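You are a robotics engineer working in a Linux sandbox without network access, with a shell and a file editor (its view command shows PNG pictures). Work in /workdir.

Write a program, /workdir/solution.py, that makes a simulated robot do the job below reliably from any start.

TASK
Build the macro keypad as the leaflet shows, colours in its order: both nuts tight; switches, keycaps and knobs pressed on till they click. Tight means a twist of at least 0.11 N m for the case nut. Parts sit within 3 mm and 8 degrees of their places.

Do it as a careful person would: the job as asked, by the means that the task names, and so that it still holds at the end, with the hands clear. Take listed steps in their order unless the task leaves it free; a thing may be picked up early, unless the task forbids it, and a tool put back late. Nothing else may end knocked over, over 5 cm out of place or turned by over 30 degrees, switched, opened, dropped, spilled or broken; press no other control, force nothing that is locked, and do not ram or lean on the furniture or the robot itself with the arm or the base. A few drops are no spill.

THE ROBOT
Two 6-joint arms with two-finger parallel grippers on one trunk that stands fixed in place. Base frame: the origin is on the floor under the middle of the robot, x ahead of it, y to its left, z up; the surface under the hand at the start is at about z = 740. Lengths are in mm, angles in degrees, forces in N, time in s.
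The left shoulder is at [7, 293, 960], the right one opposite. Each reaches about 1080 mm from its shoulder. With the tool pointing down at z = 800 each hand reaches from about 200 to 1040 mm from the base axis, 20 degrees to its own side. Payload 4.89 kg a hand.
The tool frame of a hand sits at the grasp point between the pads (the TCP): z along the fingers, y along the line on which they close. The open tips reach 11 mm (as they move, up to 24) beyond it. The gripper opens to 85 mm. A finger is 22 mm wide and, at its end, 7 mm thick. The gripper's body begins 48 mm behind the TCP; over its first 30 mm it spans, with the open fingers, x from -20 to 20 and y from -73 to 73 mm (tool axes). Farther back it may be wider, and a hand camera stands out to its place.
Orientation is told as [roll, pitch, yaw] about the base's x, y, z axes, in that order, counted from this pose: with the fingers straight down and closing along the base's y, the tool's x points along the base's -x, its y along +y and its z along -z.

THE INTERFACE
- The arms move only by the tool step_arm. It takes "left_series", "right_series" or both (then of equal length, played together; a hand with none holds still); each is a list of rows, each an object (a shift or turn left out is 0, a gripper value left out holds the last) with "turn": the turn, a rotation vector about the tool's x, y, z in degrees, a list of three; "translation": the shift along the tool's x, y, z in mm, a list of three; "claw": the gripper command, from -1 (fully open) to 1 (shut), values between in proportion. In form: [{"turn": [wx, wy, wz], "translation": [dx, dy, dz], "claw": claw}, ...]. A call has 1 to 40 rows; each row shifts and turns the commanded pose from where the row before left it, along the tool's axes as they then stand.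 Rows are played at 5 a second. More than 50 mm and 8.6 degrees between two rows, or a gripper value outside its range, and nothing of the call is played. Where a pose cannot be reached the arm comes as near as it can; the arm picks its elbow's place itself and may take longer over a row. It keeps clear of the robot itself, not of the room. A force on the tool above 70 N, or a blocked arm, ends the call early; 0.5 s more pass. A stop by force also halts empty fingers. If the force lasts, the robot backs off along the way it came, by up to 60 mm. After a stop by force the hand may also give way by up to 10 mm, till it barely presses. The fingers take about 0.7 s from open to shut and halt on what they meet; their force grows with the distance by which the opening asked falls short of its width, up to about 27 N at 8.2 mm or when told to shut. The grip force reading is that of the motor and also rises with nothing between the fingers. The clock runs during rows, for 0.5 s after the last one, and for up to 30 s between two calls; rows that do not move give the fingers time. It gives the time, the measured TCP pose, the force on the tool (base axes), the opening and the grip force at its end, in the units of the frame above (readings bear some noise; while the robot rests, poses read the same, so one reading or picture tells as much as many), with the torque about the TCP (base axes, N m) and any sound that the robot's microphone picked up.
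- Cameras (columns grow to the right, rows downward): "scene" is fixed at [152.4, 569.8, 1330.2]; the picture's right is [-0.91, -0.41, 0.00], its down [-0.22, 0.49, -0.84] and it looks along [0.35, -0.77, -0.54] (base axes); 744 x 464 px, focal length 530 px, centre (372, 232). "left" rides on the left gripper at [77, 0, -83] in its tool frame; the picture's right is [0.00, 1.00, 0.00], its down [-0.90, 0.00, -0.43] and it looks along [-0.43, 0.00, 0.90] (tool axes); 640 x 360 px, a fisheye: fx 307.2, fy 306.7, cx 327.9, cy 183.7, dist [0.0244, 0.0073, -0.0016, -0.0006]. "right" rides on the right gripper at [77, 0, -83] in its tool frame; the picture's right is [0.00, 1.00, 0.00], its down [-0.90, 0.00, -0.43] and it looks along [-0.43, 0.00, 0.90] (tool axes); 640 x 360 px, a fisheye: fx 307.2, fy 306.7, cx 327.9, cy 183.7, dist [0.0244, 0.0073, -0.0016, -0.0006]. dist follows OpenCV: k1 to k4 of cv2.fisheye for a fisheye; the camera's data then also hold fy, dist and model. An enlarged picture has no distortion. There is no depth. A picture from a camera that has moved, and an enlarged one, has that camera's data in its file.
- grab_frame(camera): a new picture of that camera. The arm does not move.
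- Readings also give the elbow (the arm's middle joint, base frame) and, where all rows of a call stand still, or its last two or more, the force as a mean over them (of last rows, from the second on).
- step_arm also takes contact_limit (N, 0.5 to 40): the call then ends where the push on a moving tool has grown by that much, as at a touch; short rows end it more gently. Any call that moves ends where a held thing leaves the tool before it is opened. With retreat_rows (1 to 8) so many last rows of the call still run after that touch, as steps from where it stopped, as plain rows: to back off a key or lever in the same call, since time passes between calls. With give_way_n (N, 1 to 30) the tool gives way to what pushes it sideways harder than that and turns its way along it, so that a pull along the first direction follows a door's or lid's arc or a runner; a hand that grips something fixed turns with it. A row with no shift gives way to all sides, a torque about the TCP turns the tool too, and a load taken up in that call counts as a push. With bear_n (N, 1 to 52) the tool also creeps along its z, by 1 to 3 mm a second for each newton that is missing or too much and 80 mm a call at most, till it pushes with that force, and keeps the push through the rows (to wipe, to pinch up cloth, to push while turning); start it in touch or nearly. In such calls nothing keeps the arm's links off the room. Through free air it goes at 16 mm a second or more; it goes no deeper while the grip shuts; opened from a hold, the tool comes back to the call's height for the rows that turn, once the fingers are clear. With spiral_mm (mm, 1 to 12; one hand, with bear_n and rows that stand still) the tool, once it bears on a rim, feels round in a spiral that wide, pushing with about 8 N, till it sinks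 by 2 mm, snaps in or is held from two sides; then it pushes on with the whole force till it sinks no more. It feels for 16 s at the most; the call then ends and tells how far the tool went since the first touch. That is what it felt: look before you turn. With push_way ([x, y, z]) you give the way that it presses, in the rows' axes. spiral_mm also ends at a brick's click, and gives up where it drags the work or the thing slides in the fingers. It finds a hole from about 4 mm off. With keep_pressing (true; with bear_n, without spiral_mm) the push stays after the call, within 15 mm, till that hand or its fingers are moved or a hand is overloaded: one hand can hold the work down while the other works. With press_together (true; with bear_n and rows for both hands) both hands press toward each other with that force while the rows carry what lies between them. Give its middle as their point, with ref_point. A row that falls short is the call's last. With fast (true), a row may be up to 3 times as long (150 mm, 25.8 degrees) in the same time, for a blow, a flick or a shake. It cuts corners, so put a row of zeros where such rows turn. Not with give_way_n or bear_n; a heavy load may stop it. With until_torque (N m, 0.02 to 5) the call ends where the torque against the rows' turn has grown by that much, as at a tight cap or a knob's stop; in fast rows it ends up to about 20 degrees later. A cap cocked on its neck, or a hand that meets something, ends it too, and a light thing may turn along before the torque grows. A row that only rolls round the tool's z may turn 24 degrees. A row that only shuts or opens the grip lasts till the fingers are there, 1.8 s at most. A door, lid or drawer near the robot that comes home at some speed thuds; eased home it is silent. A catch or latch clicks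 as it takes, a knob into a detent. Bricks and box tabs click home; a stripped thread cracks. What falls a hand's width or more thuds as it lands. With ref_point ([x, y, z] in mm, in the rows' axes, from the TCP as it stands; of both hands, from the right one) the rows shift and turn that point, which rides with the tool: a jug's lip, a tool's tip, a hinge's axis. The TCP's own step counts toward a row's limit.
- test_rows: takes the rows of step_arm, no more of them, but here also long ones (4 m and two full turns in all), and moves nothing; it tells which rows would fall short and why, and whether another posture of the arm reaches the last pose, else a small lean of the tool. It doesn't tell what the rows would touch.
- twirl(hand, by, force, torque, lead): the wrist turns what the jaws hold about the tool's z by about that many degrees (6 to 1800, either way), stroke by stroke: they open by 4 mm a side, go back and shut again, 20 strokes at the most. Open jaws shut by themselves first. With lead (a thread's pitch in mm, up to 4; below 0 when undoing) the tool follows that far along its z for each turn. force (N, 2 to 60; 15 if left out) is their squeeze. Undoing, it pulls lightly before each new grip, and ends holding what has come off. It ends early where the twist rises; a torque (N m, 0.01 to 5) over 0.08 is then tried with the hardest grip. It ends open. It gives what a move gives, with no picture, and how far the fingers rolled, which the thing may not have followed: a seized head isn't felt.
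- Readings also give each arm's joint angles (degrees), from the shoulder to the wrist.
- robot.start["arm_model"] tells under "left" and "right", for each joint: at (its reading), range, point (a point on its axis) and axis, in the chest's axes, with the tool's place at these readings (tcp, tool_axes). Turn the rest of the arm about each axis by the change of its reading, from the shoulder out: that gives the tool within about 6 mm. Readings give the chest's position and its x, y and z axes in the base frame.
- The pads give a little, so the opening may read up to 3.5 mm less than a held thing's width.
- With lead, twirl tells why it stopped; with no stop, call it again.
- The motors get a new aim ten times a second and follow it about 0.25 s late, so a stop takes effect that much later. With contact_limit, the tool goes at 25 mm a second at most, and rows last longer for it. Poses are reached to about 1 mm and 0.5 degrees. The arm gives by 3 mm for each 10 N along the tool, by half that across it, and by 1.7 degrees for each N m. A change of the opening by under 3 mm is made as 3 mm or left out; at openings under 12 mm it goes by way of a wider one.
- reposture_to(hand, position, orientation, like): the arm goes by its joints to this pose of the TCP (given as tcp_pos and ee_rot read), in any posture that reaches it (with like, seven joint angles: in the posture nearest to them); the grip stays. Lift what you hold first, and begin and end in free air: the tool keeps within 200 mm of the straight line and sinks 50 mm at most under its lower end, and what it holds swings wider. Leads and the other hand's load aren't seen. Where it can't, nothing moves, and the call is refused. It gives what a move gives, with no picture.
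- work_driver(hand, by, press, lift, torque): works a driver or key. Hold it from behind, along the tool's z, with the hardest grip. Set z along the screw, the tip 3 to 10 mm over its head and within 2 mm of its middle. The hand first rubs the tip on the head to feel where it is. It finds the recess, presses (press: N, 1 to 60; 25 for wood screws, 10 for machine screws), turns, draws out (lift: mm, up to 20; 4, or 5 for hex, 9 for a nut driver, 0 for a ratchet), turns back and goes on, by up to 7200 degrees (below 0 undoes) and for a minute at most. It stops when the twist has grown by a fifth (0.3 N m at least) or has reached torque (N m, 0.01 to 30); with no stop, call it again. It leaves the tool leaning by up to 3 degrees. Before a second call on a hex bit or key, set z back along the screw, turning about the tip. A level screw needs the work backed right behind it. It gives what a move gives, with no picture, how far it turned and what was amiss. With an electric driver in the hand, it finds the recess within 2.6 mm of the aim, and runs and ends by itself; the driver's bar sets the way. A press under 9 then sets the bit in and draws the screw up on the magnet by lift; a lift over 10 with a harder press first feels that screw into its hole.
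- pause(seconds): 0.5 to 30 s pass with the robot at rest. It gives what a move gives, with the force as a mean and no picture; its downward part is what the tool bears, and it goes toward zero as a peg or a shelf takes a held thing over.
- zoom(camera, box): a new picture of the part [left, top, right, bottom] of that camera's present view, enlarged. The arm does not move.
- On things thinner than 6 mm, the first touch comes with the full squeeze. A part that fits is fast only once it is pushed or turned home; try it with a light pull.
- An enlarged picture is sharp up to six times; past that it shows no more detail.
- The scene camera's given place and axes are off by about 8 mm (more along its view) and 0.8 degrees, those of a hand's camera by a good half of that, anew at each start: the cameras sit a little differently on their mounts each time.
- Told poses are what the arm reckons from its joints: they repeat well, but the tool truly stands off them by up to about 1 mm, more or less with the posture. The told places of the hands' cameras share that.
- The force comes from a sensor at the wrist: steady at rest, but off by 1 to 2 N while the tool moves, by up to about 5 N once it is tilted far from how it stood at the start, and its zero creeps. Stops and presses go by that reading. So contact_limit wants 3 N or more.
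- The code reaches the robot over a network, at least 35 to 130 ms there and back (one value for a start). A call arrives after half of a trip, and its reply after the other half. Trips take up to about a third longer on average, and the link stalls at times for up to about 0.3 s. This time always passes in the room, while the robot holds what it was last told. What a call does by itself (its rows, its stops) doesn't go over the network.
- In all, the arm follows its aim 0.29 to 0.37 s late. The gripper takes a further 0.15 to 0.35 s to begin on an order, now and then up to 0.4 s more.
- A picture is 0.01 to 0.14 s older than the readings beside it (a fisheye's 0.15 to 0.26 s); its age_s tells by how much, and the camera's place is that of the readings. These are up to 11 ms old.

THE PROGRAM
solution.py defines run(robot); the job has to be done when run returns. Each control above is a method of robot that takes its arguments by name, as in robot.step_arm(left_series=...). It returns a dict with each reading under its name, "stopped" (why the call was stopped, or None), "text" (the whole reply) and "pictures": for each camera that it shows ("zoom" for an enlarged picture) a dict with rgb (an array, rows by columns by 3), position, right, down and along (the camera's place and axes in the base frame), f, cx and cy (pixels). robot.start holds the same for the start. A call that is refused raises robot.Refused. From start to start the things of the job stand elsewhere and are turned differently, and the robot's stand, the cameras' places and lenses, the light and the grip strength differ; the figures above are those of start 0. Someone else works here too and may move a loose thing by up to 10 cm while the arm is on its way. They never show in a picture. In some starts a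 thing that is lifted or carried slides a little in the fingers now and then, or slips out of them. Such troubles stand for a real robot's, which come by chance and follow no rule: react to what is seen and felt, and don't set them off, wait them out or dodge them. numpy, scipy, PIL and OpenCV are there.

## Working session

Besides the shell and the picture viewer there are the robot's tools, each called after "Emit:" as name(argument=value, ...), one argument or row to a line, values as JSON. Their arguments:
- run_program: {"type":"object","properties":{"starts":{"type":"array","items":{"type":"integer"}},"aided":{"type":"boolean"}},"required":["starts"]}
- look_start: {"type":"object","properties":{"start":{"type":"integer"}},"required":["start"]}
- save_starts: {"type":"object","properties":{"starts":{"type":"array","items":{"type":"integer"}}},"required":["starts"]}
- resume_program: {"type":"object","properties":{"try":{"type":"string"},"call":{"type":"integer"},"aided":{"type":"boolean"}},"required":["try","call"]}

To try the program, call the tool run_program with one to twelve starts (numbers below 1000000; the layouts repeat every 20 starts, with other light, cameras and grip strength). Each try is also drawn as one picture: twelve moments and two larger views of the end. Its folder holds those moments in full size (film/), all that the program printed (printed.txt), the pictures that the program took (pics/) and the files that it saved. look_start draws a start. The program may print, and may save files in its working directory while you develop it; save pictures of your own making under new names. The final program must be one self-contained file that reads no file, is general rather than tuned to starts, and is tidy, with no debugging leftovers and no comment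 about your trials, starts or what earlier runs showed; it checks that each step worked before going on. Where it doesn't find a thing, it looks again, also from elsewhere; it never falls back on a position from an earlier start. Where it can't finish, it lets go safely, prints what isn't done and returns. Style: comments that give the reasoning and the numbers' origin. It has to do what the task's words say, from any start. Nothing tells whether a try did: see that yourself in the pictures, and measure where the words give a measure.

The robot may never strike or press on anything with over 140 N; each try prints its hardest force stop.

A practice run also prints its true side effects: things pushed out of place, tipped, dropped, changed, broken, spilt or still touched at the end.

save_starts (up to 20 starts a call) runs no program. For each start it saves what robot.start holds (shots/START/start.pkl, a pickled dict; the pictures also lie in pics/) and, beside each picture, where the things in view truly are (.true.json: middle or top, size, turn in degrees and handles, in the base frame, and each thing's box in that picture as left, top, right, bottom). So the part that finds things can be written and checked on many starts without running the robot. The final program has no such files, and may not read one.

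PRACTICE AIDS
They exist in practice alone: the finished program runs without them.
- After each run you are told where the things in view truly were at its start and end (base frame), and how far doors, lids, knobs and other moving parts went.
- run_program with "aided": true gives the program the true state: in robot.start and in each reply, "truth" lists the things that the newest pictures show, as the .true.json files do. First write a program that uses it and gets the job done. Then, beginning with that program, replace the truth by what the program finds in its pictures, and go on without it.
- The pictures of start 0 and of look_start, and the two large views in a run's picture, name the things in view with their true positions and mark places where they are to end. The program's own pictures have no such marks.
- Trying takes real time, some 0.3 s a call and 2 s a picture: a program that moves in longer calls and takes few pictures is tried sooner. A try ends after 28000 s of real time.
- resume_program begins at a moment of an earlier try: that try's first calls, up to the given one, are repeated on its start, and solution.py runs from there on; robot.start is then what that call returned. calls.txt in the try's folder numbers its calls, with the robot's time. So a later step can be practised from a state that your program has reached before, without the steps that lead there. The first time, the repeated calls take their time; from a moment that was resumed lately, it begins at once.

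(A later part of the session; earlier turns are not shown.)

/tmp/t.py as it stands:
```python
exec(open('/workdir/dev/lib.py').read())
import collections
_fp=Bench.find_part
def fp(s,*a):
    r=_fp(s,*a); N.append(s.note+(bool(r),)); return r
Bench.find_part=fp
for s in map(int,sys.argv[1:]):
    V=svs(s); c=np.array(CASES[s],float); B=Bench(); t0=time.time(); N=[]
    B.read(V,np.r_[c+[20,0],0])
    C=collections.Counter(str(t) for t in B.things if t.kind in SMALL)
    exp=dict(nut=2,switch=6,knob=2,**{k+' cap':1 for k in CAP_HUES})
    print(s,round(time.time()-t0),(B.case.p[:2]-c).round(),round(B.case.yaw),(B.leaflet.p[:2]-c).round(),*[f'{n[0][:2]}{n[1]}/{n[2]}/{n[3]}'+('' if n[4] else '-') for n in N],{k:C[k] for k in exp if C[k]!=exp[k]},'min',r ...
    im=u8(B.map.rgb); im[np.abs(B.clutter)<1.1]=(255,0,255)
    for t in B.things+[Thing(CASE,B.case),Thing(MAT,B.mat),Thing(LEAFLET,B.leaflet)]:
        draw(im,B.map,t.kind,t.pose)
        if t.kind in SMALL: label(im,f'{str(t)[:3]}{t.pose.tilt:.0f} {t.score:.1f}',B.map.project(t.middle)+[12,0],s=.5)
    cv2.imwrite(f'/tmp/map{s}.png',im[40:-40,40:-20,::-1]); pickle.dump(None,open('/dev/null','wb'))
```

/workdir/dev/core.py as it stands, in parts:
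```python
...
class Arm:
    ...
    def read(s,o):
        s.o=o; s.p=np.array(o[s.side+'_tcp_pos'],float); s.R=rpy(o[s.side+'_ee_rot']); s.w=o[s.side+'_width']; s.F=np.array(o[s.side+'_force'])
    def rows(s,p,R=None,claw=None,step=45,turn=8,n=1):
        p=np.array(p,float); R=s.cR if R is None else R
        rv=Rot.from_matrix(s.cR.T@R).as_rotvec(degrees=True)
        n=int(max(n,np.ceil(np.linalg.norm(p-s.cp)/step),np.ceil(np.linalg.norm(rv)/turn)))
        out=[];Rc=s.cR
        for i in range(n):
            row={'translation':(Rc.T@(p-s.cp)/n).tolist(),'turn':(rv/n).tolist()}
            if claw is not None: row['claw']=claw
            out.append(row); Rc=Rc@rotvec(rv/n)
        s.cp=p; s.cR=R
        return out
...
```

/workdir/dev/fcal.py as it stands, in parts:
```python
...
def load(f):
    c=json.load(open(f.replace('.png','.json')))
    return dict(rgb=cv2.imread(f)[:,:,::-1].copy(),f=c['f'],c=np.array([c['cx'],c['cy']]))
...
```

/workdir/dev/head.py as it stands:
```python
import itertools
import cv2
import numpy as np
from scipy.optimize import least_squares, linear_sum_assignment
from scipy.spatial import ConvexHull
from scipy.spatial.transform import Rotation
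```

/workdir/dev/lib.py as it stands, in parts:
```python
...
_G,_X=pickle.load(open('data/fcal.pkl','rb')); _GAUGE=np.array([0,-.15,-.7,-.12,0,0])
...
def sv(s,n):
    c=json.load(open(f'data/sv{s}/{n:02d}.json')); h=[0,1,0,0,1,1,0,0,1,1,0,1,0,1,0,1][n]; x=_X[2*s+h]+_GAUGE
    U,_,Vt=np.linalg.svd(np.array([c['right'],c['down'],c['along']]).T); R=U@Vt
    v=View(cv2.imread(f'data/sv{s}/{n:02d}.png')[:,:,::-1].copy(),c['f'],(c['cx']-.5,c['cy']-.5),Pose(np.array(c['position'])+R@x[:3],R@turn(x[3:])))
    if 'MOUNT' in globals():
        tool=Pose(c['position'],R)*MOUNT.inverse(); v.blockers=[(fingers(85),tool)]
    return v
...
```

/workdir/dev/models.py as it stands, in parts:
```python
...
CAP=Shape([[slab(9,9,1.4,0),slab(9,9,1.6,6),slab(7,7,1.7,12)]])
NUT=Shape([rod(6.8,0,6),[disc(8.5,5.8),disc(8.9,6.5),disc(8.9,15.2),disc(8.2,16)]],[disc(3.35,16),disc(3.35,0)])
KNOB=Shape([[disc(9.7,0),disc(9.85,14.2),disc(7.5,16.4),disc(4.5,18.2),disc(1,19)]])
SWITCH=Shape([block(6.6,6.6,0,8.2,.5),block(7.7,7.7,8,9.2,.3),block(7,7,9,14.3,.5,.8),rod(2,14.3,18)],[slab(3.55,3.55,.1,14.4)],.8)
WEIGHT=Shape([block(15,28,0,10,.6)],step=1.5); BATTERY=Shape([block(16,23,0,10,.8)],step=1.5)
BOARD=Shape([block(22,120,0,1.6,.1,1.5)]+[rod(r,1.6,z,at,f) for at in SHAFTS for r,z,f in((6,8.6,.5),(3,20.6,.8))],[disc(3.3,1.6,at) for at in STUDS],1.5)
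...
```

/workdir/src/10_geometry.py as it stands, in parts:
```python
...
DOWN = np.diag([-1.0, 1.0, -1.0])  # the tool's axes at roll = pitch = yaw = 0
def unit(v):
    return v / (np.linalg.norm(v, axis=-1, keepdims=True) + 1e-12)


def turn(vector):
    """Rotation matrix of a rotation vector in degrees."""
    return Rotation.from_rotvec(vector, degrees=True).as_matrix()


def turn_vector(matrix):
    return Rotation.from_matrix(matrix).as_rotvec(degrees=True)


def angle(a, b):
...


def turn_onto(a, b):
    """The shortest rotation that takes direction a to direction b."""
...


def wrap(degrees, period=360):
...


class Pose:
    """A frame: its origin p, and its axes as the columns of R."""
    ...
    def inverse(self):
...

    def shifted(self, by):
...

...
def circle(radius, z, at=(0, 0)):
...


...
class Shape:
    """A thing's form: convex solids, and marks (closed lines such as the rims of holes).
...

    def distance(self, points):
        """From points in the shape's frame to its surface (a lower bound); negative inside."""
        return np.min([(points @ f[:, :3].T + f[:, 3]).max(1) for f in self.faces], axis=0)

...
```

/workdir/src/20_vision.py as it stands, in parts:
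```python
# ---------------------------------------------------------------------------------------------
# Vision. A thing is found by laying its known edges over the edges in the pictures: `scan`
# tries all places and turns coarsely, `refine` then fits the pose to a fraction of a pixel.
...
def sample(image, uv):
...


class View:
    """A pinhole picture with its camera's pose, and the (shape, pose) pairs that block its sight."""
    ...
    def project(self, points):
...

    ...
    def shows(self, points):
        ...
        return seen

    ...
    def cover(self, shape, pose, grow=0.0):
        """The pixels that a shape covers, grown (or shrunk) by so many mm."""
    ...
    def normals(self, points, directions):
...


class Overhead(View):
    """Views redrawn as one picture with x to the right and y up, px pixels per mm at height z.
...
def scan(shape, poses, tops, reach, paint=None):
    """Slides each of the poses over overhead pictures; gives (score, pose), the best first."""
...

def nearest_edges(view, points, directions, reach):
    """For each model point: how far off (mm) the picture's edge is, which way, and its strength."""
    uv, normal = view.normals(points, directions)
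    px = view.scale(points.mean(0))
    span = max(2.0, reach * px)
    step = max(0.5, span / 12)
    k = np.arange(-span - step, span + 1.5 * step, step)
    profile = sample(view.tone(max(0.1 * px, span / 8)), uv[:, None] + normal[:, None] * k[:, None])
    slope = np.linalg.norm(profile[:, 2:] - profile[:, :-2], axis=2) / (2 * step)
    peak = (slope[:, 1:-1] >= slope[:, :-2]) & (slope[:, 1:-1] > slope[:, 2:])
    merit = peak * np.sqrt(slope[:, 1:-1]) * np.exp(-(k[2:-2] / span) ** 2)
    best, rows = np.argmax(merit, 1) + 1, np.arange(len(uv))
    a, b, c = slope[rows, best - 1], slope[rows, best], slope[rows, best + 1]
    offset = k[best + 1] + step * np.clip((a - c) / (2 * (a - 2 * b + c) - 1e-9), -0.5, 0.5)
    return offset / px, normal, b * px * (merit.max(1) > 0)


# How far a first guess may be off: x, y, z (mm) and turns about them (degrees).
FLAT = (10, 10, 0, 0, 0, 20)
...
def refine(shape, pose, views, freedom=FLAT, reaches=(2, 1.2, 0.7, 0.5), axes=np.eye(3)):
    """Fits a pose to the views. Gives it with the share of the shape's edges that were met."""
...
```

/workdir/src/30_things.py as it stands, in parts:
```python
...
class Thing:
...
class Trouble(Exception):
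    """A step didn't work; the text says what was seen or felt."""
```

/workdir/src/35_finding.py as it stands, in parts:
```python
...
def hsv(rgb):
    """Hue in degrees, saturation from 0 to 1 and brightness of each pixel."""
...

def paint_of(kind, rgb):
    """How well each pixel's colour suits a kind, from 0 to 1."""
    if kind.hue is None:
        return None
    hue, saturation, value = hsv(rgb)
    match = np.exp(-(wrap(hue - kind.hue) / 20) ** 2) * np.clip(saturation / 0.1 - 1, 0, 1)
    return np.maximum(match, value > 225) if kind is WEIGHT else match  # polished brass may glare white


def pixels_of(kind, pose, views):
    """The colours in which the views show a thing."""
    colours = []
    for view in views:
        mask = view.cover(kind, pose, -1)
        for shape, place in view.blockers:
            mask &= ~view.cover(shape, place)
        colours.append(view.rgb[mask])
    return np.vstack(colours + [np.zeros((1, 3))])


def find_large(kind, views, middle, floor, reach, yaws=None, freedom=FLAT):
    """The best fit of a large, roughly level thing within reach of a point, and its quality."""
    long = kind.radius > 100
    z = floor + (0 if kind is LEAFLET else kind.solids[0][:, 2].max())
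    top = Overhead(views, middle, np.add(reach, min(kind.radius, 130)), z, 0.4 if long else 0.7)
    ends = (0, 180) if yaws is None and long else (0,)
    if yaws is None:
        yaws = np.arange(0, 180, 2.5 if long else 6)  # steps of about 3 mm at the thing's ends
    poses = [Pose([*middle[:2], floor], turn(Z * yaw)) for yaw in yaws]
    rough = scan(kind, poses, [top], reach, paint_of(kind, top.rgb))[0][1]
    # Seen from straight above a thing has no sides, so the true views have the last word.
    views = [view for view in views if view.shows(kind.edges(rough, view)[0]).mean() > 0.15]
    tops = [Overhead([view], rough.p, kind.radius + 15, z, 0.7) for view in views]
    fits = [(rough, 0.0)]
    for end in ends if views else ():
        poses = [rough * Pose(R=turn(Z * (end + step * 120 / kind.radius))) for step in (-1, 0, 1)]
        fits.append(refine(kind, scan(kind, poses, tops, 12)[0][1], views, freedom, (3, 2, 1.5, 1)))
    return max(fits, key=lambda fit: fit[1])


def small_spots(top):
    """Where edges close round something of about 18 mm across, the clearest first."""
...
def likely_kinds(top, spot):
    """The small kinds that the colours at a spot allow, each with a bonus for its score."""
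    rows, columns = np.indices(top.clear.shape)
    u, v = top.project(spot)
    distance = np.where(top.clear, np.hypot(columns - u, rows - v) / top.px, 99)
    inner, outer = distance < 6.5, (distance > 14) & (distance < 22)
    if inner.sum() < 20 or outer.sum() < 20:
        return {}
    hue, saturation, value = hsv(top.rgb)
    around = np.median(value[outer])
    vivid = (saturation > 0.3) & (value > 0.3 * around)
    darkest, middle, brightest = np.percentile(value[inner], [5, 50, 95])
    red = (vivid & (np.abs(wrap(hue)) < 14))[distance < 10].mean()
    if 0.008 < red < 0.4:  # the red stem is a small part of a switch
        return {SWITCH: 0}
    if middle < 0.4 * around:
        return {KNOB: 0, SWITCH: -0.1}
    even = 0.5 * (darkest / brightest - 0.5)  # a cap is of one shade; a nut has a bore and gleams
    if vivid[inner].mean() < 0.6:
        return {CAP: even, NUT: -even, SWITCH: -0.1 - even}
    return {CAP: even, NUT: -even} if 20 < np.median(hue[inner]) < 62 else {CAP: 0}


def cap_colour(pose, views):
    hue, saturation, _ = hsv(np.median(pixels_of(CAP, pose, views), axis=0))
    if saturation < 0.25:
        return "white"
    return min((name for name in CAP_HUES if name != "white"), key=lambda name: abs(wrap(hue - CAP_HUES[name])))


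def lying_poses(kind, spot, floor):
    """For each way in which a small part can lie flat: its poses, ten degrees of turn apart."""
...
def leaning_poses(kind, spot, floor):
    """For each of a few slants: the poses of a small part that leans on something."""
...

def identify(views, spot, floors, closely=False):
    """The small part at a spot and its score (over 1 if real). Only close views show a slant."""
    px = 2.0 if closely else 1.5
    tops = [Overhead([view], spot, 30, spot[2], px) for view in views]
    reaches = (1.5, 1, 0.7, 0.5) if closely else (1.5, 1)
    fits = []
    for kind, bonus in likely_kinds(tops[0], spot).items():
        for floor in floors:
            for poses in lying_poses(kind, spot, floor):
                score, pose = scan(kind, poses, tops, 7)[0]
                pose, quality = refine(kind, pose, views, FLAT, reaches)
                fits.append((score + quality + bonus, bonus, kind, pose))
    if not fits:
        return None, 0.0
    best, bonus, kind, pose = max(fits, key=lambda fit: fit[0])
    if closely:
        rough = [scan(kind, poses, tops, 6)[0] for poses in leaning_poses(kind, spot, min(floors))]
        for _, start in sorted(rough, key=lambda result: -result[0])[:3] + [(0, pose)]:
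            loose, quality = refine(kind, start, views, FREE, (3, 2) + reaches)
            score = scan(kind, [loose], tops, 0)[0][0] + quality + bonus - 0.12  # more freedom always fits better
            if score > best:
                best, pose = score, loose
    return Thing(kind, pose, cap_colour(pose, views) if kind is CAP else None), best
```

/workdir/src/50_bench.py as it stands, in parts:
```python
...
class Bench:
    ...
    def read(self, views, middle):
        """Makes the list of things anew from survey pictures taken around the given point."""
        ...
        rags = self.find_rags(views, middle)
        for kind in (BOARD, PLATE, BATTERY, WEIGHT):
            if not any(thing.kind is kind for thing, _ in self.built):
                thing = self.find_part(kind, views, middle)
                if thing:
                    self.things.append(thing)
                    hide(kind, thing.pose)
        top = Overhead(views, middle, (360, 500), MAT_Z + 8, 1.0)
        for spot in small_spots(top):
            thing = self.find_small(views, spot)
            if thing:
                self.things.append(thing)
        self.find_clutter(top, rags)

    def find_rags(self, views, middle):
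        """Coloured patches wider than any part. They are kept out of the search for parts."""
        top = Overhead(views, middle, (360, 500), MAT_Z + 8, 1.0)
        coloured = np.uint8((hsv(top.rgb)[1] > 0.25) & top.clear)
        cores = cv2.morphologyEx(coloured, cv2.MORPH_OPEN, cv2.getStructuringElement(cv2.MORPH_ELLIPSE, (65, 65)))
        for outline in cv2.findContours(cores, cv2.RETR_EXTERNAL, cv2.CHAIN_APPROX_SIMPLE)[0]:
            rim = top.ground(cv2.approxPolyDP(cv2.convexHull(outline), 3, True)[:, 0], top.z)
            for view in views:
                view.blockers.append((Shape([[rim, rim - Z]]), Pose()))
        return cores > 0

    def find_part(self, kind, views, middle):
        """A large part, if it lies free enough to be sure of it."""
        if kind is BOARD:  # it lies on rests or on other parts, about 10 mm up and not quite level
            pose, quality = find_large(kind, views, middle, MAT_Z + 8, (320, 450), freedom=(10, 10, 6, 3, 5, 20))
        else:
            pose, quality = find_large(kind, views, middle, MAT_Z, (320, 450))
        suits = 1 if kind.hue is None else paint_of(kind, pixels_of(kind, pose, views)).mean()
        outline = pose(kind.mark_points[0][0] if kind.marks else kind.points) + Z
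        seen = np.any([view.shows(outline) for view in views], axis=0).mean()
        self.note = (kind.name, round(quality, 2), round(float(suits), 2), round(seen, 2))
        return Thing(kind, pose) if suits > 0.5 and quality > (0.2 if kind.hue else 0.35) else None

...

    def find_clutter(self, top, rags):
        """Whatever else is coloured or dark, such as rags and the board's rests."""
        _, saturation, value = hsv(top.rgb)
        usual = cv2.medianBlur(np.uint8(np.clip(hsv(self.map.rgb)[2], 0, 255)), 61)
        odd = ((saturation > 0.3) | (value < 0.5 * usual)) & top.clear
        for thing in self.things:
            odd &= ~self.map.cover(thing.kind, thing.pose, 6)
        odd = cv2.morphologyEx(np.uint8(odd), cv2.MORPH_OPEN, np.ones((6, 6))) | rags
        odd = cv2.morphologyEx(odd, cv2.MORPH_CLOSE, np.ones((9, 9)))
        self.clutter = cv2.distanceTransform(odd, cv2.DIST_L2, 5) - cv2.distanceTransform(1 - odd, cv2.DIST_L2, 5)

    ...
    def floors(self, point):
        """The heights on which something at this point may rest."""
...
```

View /tmp/m.png

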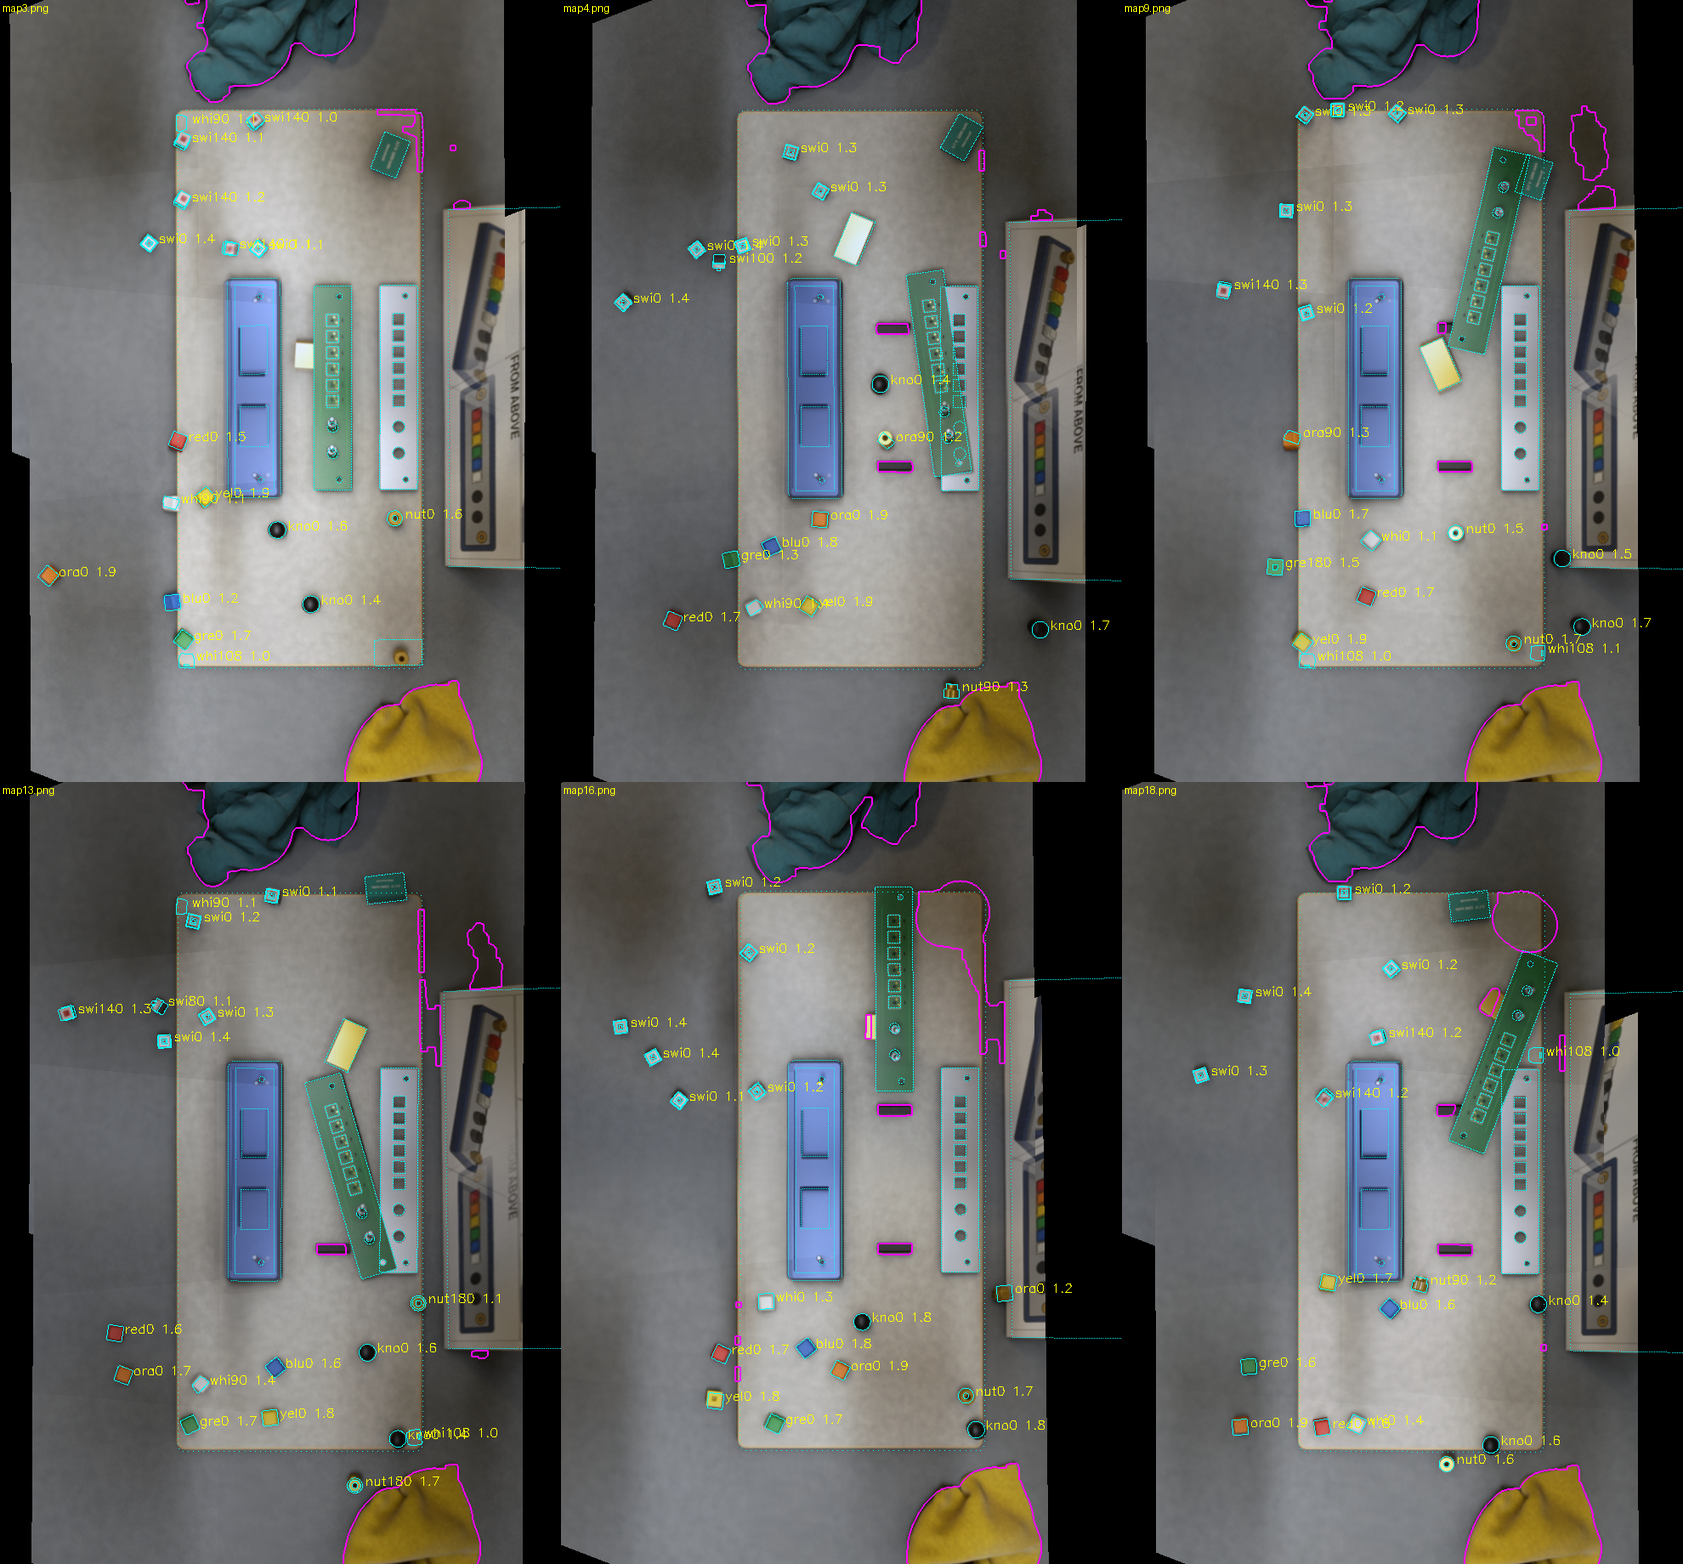

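```bash
cd /workdir; python3 - <<'E'
s=open('/workdir/src/35_finding.py').read()
i=s.index('def paint_of'); j=s.index('def pixels_of')
s=s[:i]+'''def coloured(rgb, least):
    """Pixels with at least that saturation, but for shadows, which the warm light turns brown."""
    hue, saturation, value = hsv(rgb)
    brown = (np.abs(wrap(hue - 28)) < 25) & (saturation < 0.55) & (saturation * value < 40)
    return (saturation > least) & ~brown


def paint_of(kind, rgb):
    """How well each pixel's colour suits a kind, from 0 to 1."""
    if kind.hue is None:
        return None
    hue, _, value = hsv(rgb)
    match = np.exp(-(wrap(hue - kind.hue) / 22) ** 2) * coloured(rgb, 0.14)
    return np.maximum(match, value > 225) if kind is WEIGHT else match  # polished brass may glare white


'''+s[j:]
i=s.index('def pixels_of'); j=s.index('def find_large')
s=s[:i]+'''def pixels_of(kind, pose, views, around=False):
    """The colours in which the views show a thing, or the ground around it."""
    colours = [np.zeros((1, 3))]
    for view in views:
        mask = view.cover(kind, pose, 7) & ~view.cover(kind, pose, 2) if around else view.cover(kind, pose, -1)
        for shape, place in view.blockers if mask.any() else ():
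            mask &= ~view.cover(shape, place)
        colours.append(view.rgb[mask])
    return np.vstack(colours)


'''+s[j:]
i=s.index('    red = (vivid'); j=s.index('def cap_colour')
s=s[:i]+'''    red = (vivid & (np.abs(wrap(hue)) < 14))[distance < 10].mean()
    if 0.008 < red < 0.4:  # the red stem is a small part of a switch
        return {SWITCH: 0.2}
    if middle < 0.4 * around:
        return {KNOB: 0, SWITCH: -0.2}
    even = 0.5 * (darkest / brightest - 0.55)  # a cap is of one shade; a nut has a bore and gleams
    if vivid[inner].mean() < 0.6:
        dull = 0.3 * (middle < 1.03 * np.percentile(value[outer], 80))  # the white cap outshines the mat
        return {CAP: even - dull, NUT: -even, SWITCH: -0.2 - even}
    return {CAP: even, NUT: -even} if 20 < np.median(hue[inner]) < 65 else {CAP: 0.1}


'''+s[j:]
i=s.index('def identify')
s=s[:i]+'''def fit_small(kind, views, spot, floors, closely=False):
    """How a small part lies at a spot, and a score (over 1 if it is there).

    Only close views from two sides can show that it leans.
    """
    tops = [Overhead([view], spot, 30, spot[2], 2.0 if closely else 1.5) for view in views]
    reaches = (1.5, 1, 0.7, 0.5) if closely else (1.5, 1)
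    fits = []
    for floor in floors:
        for poses in lying_poses(kind, spot, floor):
            score, pose = scan(kind, poses, tops, 7)[0]
            pose, quality = refine(kind, pose, views, FLAT, reaches)
            fits.append((pose, score + quality - 0.06 * (pose.tilt > 1)))  # most parts stand upright
    if closely:
        rough = [scan(kind, poses, tops, 6)[0] for poses in leaning_poses(kind, spot, min(floors))]
        starts = [pose for _, pose in sorted(rough, key=lambda result: -result[0])[:3]]
        for start in starts + [max(fits, key=lambda fit: fit[1])[0]]:
            pose, quality = refine(kind, start, views, FREE, (3, 2) + reaches)
            fits.append((pose, scan(kind, [pose], tops, 0)[0][0] + quality - 0.15))  # more freedom always fits better
    return max(fits, key=lambda fit: fit[1])


'''
open('/workdir/src/35_finding.py','w').write(s)

s=open('/workdir/src/50_bench.py').read()
i=s.index('        for spot in small_spots(top):'); j=s.index('    def find_rags')
s=s[:i]+'''        self.find_small_parts(views, small_spots(top))
        self.find_clutter(top, rags)

'''+s[j:]
s=s.replace('''        coloured = np.uint8((hsv(top.rgb)[1] > 0.25) & top.clear)
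        cores = cv2.morphologyEx(coloured, cv2''','''        patches = np.uint8(coloured(top.rgb, 0.3) & top.clear)
        cores = cv2.morphologyEx(patches, cv2''')
i=s.index('        suits = 1 if'); j=s.index('    def find_clutter')
s=s[:i]+'''        if kind.hue is None:
            self.note = (kind.name, round(quality, 2), 0)
            return Thing(kind, pose) if quality > 0.35 else None
        inside, around = (paint_of(kind, pixels_of(kind, pose, views, around)).mean() for around in (False, True))
        self.note = (kind.name, round(quality, 2), round(float(inside - around), 2))
        return Thing(kind, pose) if inside - around > 0.35 and quality > 0.15 else None

    def find_small_parts(self, views, spots):
        """Shares the spots out among the small parts that are still wanted, by their scores."""
        wanted = ["nut", "knob"] * 2 + ["switch"] * 6 + [f"{colour} cap" for colour in CAP_HUES]
        for thing, _ in self.built:
            if thing.kind in SMALL:
                wanted.remove(str(thing))
        guesses = [self.guesses_at(views, spot) for spot in spots]
        scores = np.array([[guess.get(name, (0, None))[0] for name in wanted] for guess in guesses])
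        for k, slot in zip(*linear_sum_assignment(-scores.reshape(len(spots), len(wanted)))):
            if scores[k, slot] > 0.9:
                self.things.append(guesses[k][wanted[slot]][1])
                self.things[-1].score = scores[k, slot]

    def guesses_at(self, views, spot):
        """For each small part that may lie at a spot: its score and the thing."""
        views = sorted((view for view in views if view.shows(spot + circle(12, 0)).mean() > 0.6),
                       key=lambda view: angle(view.camera.p - spot, Z))
        views = views[:1] + [view for view in views if np.linalg.norm(view.camera.p - views[0].camera.p) > 20][:1]
        guesses = {}
        for kind, bonus in likely_kinds(self.map, spot).items() if views else ():
            pose, score = fit_small(kind, views, spot, self.floors(spot))
            thing = Thing(kind, pose, cap_colour(pose, views) if kind is CAP else None)
            guesses[str(thing)] = (score + bonus, thing)
        return guesses

'''+s[j:]
s=s.replace('''        _, saturation, value = hsv(top.rgb)
        usual = cv2.medianBlur(np.uint8(np.clip(hsv(self.map.rgb)[2], 0, 255)), 61)
        odd = ((saturation > 0.3) | (value < 0.5 * usual)) & top.clear
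''','''        value = self.map.rgb.max(2)
        usual = cv2.medianBlur(np.uint8(np.clip(value, 0, 255)), 61)
        odd = (coloured(self.map.rgb, 0.35) | (value < 0.5 * usual)) & top.clear
''')
open('/workdir/src/50_bench.py','w').write(s)
s=open('/tmp/t.py').read().replace("/{n[3]}'+('' if n[4]","'+('' if n[3]").replace("'min',","[f'{str(t)[:3]}{t.pose.tilt:.0f}' for t in B.things if t.kind in SMALL and t.pose.tilt>1],'min',")
open('/tmp/t.py','w').write(s)
E
cp /tmp/t.py dev/tsurvey.py
export OMP_NUM_THREADS=1 OPENBLAS_NUM_THREADS=1; (python3 /tmp/t.py 0 1 2 3 4 5 6 7 8 9 > /tmp/a.txt 2>&1 & python3 /tmp/t.py 10 11 12 13 14 15 16 17 18 19 > /tmp/b.txt 2>&1; wait); cat /tmp/a.txt /tmp/b.txt
```

```text
0 18 [-2.  3.] 0 [228.   2.] bo0.53/0.85 pl0.5/0 ba0.73/0.7 we0.53/0.89 {} [] min 1.39
1 19 [-2.  3.] 0 [227.   4.] bo0.56/0.87 pl0.43/0 ba0.56/0.89 we0.47/0.81 {} [] min 1.31
2 18 [-2.  3.] 0 [228.   3.] bo0.58/0.85 pl0.5/0 ba0.64/0.85 we0.68/0.56 {} ['swi140', 'kno90'] min 1.23
3 20 [-1.  4.] 0 [227.   4.] bo0.57/0.9 pl0.47/0 ba0.54/0.79 we0.35/0.15- {} ['swi140', 'whi90'] min 0.98
4 18 [-2.  3.] 0 [228. -11.] bo0.45/0.74 pl0.45/0 ba0.64/0.85 we0.52/0.96 {} ['nut90', 'swi100'] min 1.26
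5 20 [-1.  4.] 0 [225.   9.] bo0.65/0.86 pl0.57/0 ba0.38/0.83 we0.6/0.97 {} ['swi80'] min 1.24
6 18 [-1.  4.] 0 [228.  -5.] bo0.57/0.84 pl0.46/0 ba0.42/-0.0- we0.54/0.89 {} [] min 1.33
7 18 [-2.  4.] 0 [228.   4.] bo0.67/0.86 pl0.61/0 ba0.74/0.72 we0.74/0.96 {} ['swi140'] min 1.3
8 19 [-2.  3.] 0 [228.   4.] bo0.53/0.87 pl0.22/0- ba0.55/0.87 we0.56/0.91 {} ['swi100'] min 1.12
9 20 [-3.  4.] 0 [227.   3.] bo0.58/0.86 pl0.42/0 ba0.66/0.84 we0.6/0.93 {} [] min 1.11
10 18 [-3.  3.] 0 [227.   3.] bo0.51/0.89 pl0.59/0 ba0.68/0.85 we0.53/0.89 {} [] min 1.23
11 20 [-2.  2.] 0 [227.   3.] bo0.65/0.76 pl0.49/0 ba0.66/0.73 we0.61/0.75 {} ['swi140'] min 1.31
12 19 [-0.  4.] 0 [232.  19.] bo0.61/0.88 pl0.52/0 ba0.7/0.76 we0.61/0.89 {} ['blu180', 'swi80'] min 1.17
13 18 [-1.  3.] 0 [225.   4.] bo0.58/0.87 pl0.45/0 ba0.23/0.87 we0.45/0.78 {} ['whi90', 'swi80'] min 1.14
14 17 [-1.  3.] 0 [229.   3.] bo0.61/0.89 pl0.53/0 ba0.56/0.85 we0.61/0.96 {} ['whi90', 'swi140'] min 1.29
15 19 [-2.  3.] 0 [227.   4.] bo0.58/0.79 pl0.62/0 ba0.63/0.83 we0.54/0.96 {} [] min 1.26
16 19 [-1.  3.] 0 [229.  17.] bo0.58/0.8 pl0.57/0 ba0.5/-0.0- we0.46/0.13- {'nut': 1} [] min 1.29
17 18 [-0.  3.] 0 [230.   3.] bo0.52/0.86 pl0.54/0 ba0.7/0.89 we0.3/0.03- {} [] min 1.28
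18 20 [-3.  2.] 0 [227.   1.] bo0.59/0.86 pl0.39/0 ba0.6/0.87 we0.15/0.22- {} ['swi140', 'nut90'] min 1.13
19 17 [-2.  3.] 0 [228.   3.] bo0.5/0.87 pl0.47/0 ba0.64/0.79 we0.36/0.17- {} [] min 1.38
```

```bash
cd /workdir; df -h . | tail -1; cat > src/40_hand.py <<'E'
# ---------------------------------------------------------------------------------------------
# A hand: its form, its reach, its moves and its camera. The gripper's sizes were measured in
# pictures of it; the arm's come from robot.start["arm_model"].
# ---------------------------------------------------------------------------------------------

FULL_WIDTH = 85.2
CAMERA_TILT = 25.5
MOUNT = Pose([76.8, 0, -83.1], turn(Y * -CAMERA_TILT) @ turn(Z * 90))  # the camera in the tool frame, as told
ARM_BASE = np.array([60, 420, 0])  # the left arm's, from the chest
ARM_OFFSET, ARM_LENGTH, WRIST_LINK, TOOL_LENGTH, WRIST_RADIUS = 134, 817, 100, 242, 55


def tip_depth(width):
    """How far the tips reach beyond the TCP: they swing on links of 57.5 mm."""
    return np.sqrt(57.49 ** 2 - (width / 2 - 5.7) ** 2) - 33


def box(x, y, z):
    return np.array(list(itertools.product(x, y, z)), float)


@functools.lru_cache(None)
def gripper(width):
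    """The gripper's shape in the tool frame, at an opening in whole mm."""
    tip, solids = tip_depth(width), []
    for side in (1, -1):
        def y(*beyond):
            return side * (width / 2 + np.array(beyond))
        pad = box((-11, 11), y(0, 6.5), (tip, tip - 37))
        holder = [box((-7.5, 7.5), y(6.5, 11), [tip - 6.5]), box((-7.5, 7.5), y(6.5, 13), (tip - 12, tip - 40))]
        links = [box((-14, 14), y(0, 13), [tip - 37]), box((-14, 14), y(0, 30), (tip - 47, tip - 55)),
                 box((-20, 20), (side * 10, side * 73), (-62, -72))]
        solids += [[pad], holder, links]
    body = [box((-20, 20), (-37, 37), [-60]), circle(37.5, -100), circle(40, -190)]
    plug = box((-54, -30), (-18, 18), (-85, -122))
    camera = [box([x], (-15, 15), [z]) for x, z in ((89, -85), (99, -106), (63, -94), (73, -120))]
    return Shape(solids + [body, [plug], camera])


def finger_edges(width):
    """Points on the pads' and the palm's outline as the hand's camera sees it.

    Gives them with the outline's direction and with the direction away from the black gripper.
    """
    tip, lines = tip_depth(width), []
    for s in (1, -1):
        y = s * (width / 2 + 0.02)
        lines += [((11, y + s * 1.5, tip - 3.17), (11, y + s * 5.5, tip - 3.17), Z, 5),
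                  ((11, y + s * 6.48, tip - 4), (11, y + s * 6.48, tip - 7), s * Y, 3),
                  ((6, y, tip + 0.35), (-6, y, tip + 0.35), -s * Y, 6),
                  ((-11, y, tip - 6), (-11, y, tip - 34), -s * Y, 14),
                  ((-11, y + s * 0.8, tip - 37), (-11, y + s * 2.2, tip - 37), -Z, 3),
                  ((9.66, s * 9, -47.81), (9.66, s * (14.5 if width > 60 else 11.5), -47.81), Z, 6),
                  ((9.66, s * 2, -49.4), (9.66, s * 6.5, -48.19), Z, 6)]
        if width > 60:
            lines.append(((9.66, s * 15.49, -48.4), (9.66, s * 15.49, -49.8), s * Y, 3))
    rows = [(point, unit(np.subtract(b, a)), out) for a, b, out, count in lines for point in np.linspace(a, b, count)]
    return [np.array(column) for column in zip(*rows)]


def fit_mount(views, widths):
    """Where the camera truly sits, from pictures of the fingers, and the share of edges met."""
    def mount(x):
        return MOUNT * Pose(x[:3], turn(x[3:]))

    def seen(view, x):
        return View(None, view.f, view.centre, mount(x))

    def outward(view, x, points, directions, out):
        uv, normal = seen(view, x).normals(points, directions)
        return uv, normal * np.sign(((seen(view, x).project(points + 0.1 * out) - uv) * normal).sum(1))[:, None]

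    models = [finger_edges(width) for width in widths]
    greys = [view.rgb.mean(2).astype(np.float32) for view in views]
    # First every shift of up to 13 mm, for the most steps from dark to bright across the outline.
    shifts, score = box(*[np.arange(-13, 14.0)] * 3), 0
    for view, grey, model in zip(views, greys, models):
        normal = outward(view, np.zeros(6), *model)[1]
        uv = seen(view, np.zeros(6)).project(model[0] - (shifts @ MOUNT.R.T)[:, None])
        image = cv2.GaussianBlur(np.log(grey + 10), (0, 0), 2)
        score = score + np.clip(sample(image, uv + 3 * normal) - sample(image, uv - 3 * normal), -0.5, 0.5).sum(1)
    x = np.r_[shifts[np.argmax(score)], 0, 0, 0]
    for span in (7, 4, 2.5):
        found = []
        for view, grey, model in zip(views, greys, models):
            uv, normal = outward(view, x, *model)
            k = np.arange(-span - 1, span + 1.01, 0.5)
            profile = sample(cv2.GaussianBlur(grey, (0, 0), 1), uv[:, None] + normal[:, None] * k[:, None])
            rise = profile[:, 2:] - profile[:, :-2]
            best = np.clip(np.argmax(rise, 1), 1, rise.shape[1] - 2)
            offset, height, peaked = peak_of(rise, best)
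            found.append((uv + normal * (k[best + 1] + 0.5 * offset)[:, None], normal, peaked & (height > 3)))

        def errors(x):
            return np.concatenate([((seen(view, x).project(model[0]) - uv) * normal).sum(1) * good
                                   for view, model, (uv, normal, good) in zip(views, models, found)] + [0.3 * x[3:]])
        x = least_squares(errors, x, loss="cauchy", f_scale=span / 8).x
    met = (np.abs(errors(x)[:-3]) < 0.7) & np.concatenate([good for _, _, good in found])
    # The fingers' sizes fix the fit only up to a constant; this one makes views from all sides agree.
    return mount(x + [0, -0.15, -0.7, -0.12, 0, 0]), met.mean()


class Hand:
    def __init__(self, robot, side):
        self.robot, self.side, self.sign = robot, side, 1 if side == "left" else -1
        self.base = robot.start["chest position"] + ARM_BASE * [1, self.sign, 1]
        self.mount, self.white = MOUNT, np.ones(3)
        self.thing = self.hold = None  # what it holds, and that thing's pose in the tool frame
        self.read(robot.start)
        self.aim = self.pose  # the commanded pose, from which the next row goes on

    def read(self, reply):
        self.reply = reply
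        turned = Rotation.from_euler("xyz", reply[self.side + "_ee_rot"], degrees=True).as_matrix()
        self.pose = Pose(reply[self.side + "_tcp_pos"], turned @ DOWN)
        self.width = reply[self.side + "_width"]
        self.force = np.array(reply[self.side + "_force"])

    # Reach

    def arm_axes(self, p, z):
        """The wrist's centre, the arm's sideways axis and the axis of the wrist's middle joint."""
        wrist = p - TOOL_LENGTH * z
        out = wrist - self.base
        heading = np.arctan2(out[1], out[0]) + self.sign * np.arcsin(min(1, ARM_OFFSET / np.hypot(*out[:2])))
        across = np.array([-np.sin(heading), np.cos(heading), 0])
        return wrist, across, unit(np.cross(z, across))

    def unrolled(self, p, z):
        """The tool's axes with the last joint at zero."""
        x = -self.arm_axes(p, z)[2]
        return np.c_[x, np.cross(z, x), z]

    def roll(self, pose):
        return Pose(R=self.unrolled(pose.p, pose.R[:, 2]).T @ pose.R).yaw

    def wrist_points(self, pose):
        wrist, across, middle = self.arm_axes(pose.p, pose.R[:, 2])
        inner = wrist - WRIST_LINK * middle
        return np.array([wrist, inner, inner + self.sign * ARM_OFFSET * across])

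    def reaches(self, pose):
        """With some way left to the stretched arm, the straight wrist and the roll's end at 175."""
        across = self.arm_axes(pose.p, pose.R[:, 2])[1]
        stretch = np.linalg.norm(self.wrist_points(pose)[2] - self.base)
        return 200 < stretch < ARM_LENGTH - 10 and abs(pose.R[:, 2] @ across) < 0.93 and abs(self.roll(pose)) < 168

    # Moves

    def way(self, start, goal, step=45):
        """Poses along a straight line, one for each row. The roll never goes round its far end."""
        tilt = turn_vector(turn_onto(start.R[:, 2], goal.R[:, 2]))
        first, last = self.roll(start), self.roll(goal)
        count = max(1, int(np.ceil(np.linalg.norm(goal.p - start.p) / step)))
        while True:
            poses = []
            for t in np.arange(1, count + 1) / count:
                p, z = start.p + t * (goal.p - start.p), turn(t * tilt) @ start.R[:, 2]
                poses.append(Pose(p, self.unrolled(p, z) @ turn(Z * (first + t * (last - first)))))
            largest = max(np.linalg.norm(turn_vector(a.R.T @ b.R)) for a, b in zip([start] + poses, poses))
            if largest < 8.3:
                return poses
            count = max(count + 1, int(count * largest / 8.3))

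    def rows(self, poses, width=None):
        rows = []
        for pose in poses:
            step = self.aim.inverse() * pose
            rows.append({"translation": step.p.tolist(), "turn": turn_vector(step.R).tolist()})
            self.aim = pose
        if width is not None:  # the opening is nearly linear in the command; these points are measured
            rows[0]["claw"] = float(np.interp(width, (0, 17.2, 30.4, 42.4, 64.3, FULL_WIDTH),
                                              (1, 0.6, 0.3, 0, -0.5, -1)))
        return rows

    def settle(self, reply):
        """Takes in a reply, and keeps the aim true to where the arm says that it is."""
        self.read(reply)
        off, turned = self.pose.p - self.aim.p, turn_vector(self.pose.R @ self.aim.R.T)
        if np.linalg.norm(off) > 2.5 or np.linalg.norm(turned) > 1:
            self.aim = self.pose
        elif np.linalg.norm(self.force) < 3:  # the arm scatters by 0.3 mm, so only a share is taken over
            self.aim = Pose(self.aim.p + 0.4 * off, turn(0.4 * turned) @ self.aim.R)

    def play(self, rows, **options):
        reply = self.robot.step_arm(**{self.side + "_series": rows}, **options)
        if reply["stopped"] or "bear_n" in options:  # the aim ends as far along the tool as it got
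            self.read(reply)
            self.aim = self.aim.shifted(self.aim.R[:, 2] * (self.aim.inverse()(self.pose.p))[2])
        self.settle(reply)
        if self.thing and self.width < self.grip_width - 4:
            lost, self.thing = self.thing, None
            raise Trouble(f"the {lost} left the fingers")
        return reply

    def follow(self, poses, width=None):
        """Goes through free air; the last row stands still, so that the arm catches up."""
        poses = poses + poses[-1:]
        for first in range(0, len(poses), 40):
            reply = self.play(self.rows(poses[first:first + 40], width))
            if reply["stopped"]:
                raise Trouble(f"the {self.side} arm was stopped: {reply['stopped']}")

    def move(self, goal, width=None, step=45):
        self.follow(self.way(self.aim, goal, step), width)

    def feel_to(self, goal, limit=5):
        """Goes slowly and stops at a touch. Gives the way that is left."""
        self.play(self.rows(self.way(self.aim, goal, 10) + [goal]), contact_limit=limit)
        return float(np.linalg.norm(self.pose.p - goal.p))

    def set_width(self, width):
        self.play(self.rows([self.aim], width))

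    def let_go(self, gap):
        self.thing = None
        self.set_width(min(FULL_WIDTH, self.width + 2 * gap))

    def heard_click(self):
        return any(sound in self.reply["text"].partition("heard")[2] for sound in ("snap", "click"))

    # Camera

    def zoom(self, left, top, right, bottom):
        picture = self.robot.zoom(camera=self.side, box=[float(n) for n in (left, top, right, bottom)])
        picture = picture["pictures"]["zoom"]
        blockers = [(gripper(round(self.width)), self.pose)]
        if self.thing:
            blockers.append((self.thing.kind, self.pose * self.hold))
        # The tool's reading is steadier than the camera's told place. Pixel centres lie at halves.
        return View(np.float32(picture["rgb"] / self.white), picture["f"],
                    (picture["cx"] - 0.5, picture["cy"] - 0.5), self.pose * self.mount, blockers)

    def look(self, point, size):
        """An enlarged picture about `size` mm wide around a point."""
        ray = (self.pose * self.mount).inverse()(point)
        off_axis = np.radians(angle(ray, Z))
        uv = np.array([327.9, 183.7]) + 307 * off_axis * (1 + 0.0244 * off_axis ** 2) * unit(ray[:2])
        half = min(220, 307 * np.arctan(size / 2 / np.linalg.norm(ray)))
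        u, v = np.clip(uv, (half, 5), (640 - half, 355))  # a flat box gives a square, even past the frame
        return self.zoom(u - half, v - 4, u + half, v + 4)

    def calibrate(self):
        """Finds the camera's true place from the fingers; they need a bright ground behind them."""
        views, widths = [], []
        for width in (FULL_WIDTH, 42.4):
            self.set_width(width)
            views.append(self.zoom(158, 270, 498, 310))
            widths.append(self.width)
        self.mount, met = fit_mount(views, widths)
        return met


E
python3 - <<'E'
s=open('/workdir/src/20_vision.py').read()
i=s.index("    best, rows = np.argmax(merit"); j=s.index("# How far a first guess")
s=s[:i]+'''    best = np.argmax(merit, 1) + 1
    offset, height, _ = peak_of(slope, best)
    return (k[best + 1] + step * offset) / px, normal, height * px * (merit.max(1) > 0)


'''+s[j:]
s=s.replace('''def nearest_edges(''','''def peak_of(curves, index):
    """A parabola through each curve at its index: the top's offset, the height, and if it is a top."""
    a, b, c = (curves[np.arange(len(index)), index + k] for k in (-1, 0, 1))
    return np.clip((a - c) / (2 * (a - 2 * b + c) - 1e-9), -0.5, 0.5), b, (b >= a) & (b >= c)


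def nearest_edges(''')
open('/workdir/src/20_vision.py','w').write(s)
s=open('/workdir/src/10_geometry.py').read()
s=s.replace('''    def distance(self, points):''','''    @functools.cached_property
    def cloud(self):
        """Points all over the surface: 3 mm apart on a small wall, 7 mm on a large one."""
        points = []
        for wall in self.walls:
            spacing = 3 if np.ptp(wall, axis=0).max() < 45 else 7
            lines = np.vstack([np.linspace(a, b, 2 + int(np.linalg.norm(b - a) / spacing))
                               for face in wall[ConvexHull(wall).simplices] for a, b in zip(face, np.roll(face, 1, 0))])
            lines = np.vstack([wall, lines])
            points.append(lines[np.unique(np.round(lines / spacing), axis=0, return_index=True)[1]])
        return np.vstack(points)

    def distance(self, points):''')
open('/workdir/src/10_geometry.py','w').write(s)
s=open('/workdir/dev/lib.py').read().replace("fingers(85)","gripper(85)")
open('/workdir/dev/lib.py','w').write(s)
E
sed -i 's/^import itertools/import functools\nimport itertools\n/' dev/head.py
cat > /tmp/t.py <<'E'
exec(open('/workdir/dev/lib.py').read())
print(MOUNT.R.round(2), len(gripper(26).cloud), len(BOARD.cloud))
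for s in (0,3,7,13):
    W=np.loadtxt(f'data/sv{s}/w.txt')
    for h in (0,1):
        t=time.time(); m,q=fit_mount([sv(s,10+h),sv(s,12+h)],W[:2,h]); d=MOUNT.inverse()*m
        print(s,h,np.r_[d.p,turn_vector(d.R)]-_X[2*s+h]-_GAUGE,round(q,2),round(time.time()-t,1))
class Rb: start=pickle.load(open('shots/0/start.pkl','rb'))
for side in ('left','right'):
    H=Hand(Rb,side); print(H.roll(H.pose),H.wrist_points(H.pose)-[0,0,960],np.array(Rb.start['arm_model'][side]['point'][4:]))
E
python3 /tmp/t.py
```

```text
/dev/vda        252G  2.5G   79G   4% /
[[ 0.   -0.9  -0.43]
 [ 1.    0.    0.  ]
 [ 0.   -0.43  0.9 ]] 1787 339
0 0 [-0.01  0.02  0.01  0.01  0.   -0.  ] 0.97 0.4
0 1 [ 0.02  0.    0.02  0.   -0.01  0.  ] 0.97 0.3
3 0 [-0.02  0.03  0.02  0.02  0.01 -0.  ] 0.84 0.2
3 1 [-0.02  0.02  0.01  0.01  0.01 -0.01] 0.96 0.2
7 0 [-0.02  0.02  0.01  0.01  0.01 -0.01] 0.91 0.2
7 1 [ 0.03  0.    0.01  0.   -0.01  0.  ] 0.92 0.2
13 0 [-0.    0.02  0.02  0.01 -0.   -0.01] 0.83 0.2
13 1 [ 0.04  0.01  0.01  0.01 -0.01  0.01] 0.93 0.2
-22.640911877996622 [[556.6   67.72 372.3 ]
 [464.31 106.22 372.23]
 [515.89 229.89 372.23]] [[513.2 223.  372.2]
 [464.2 105.9 372.2]
 [556.5  67.2 272.3]]
-27.49855462352326 [[ 477.3  -486.1   355.2 ]
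 [ 388.6  -439.93  355.2 ]
 [ 326.73 -558.79  355.2 ]] [[ 329.9 -552.7  355.3]
 [ 388.6 -440.1  355.3]
 [ 477.2 -486.2  255.3]]
```

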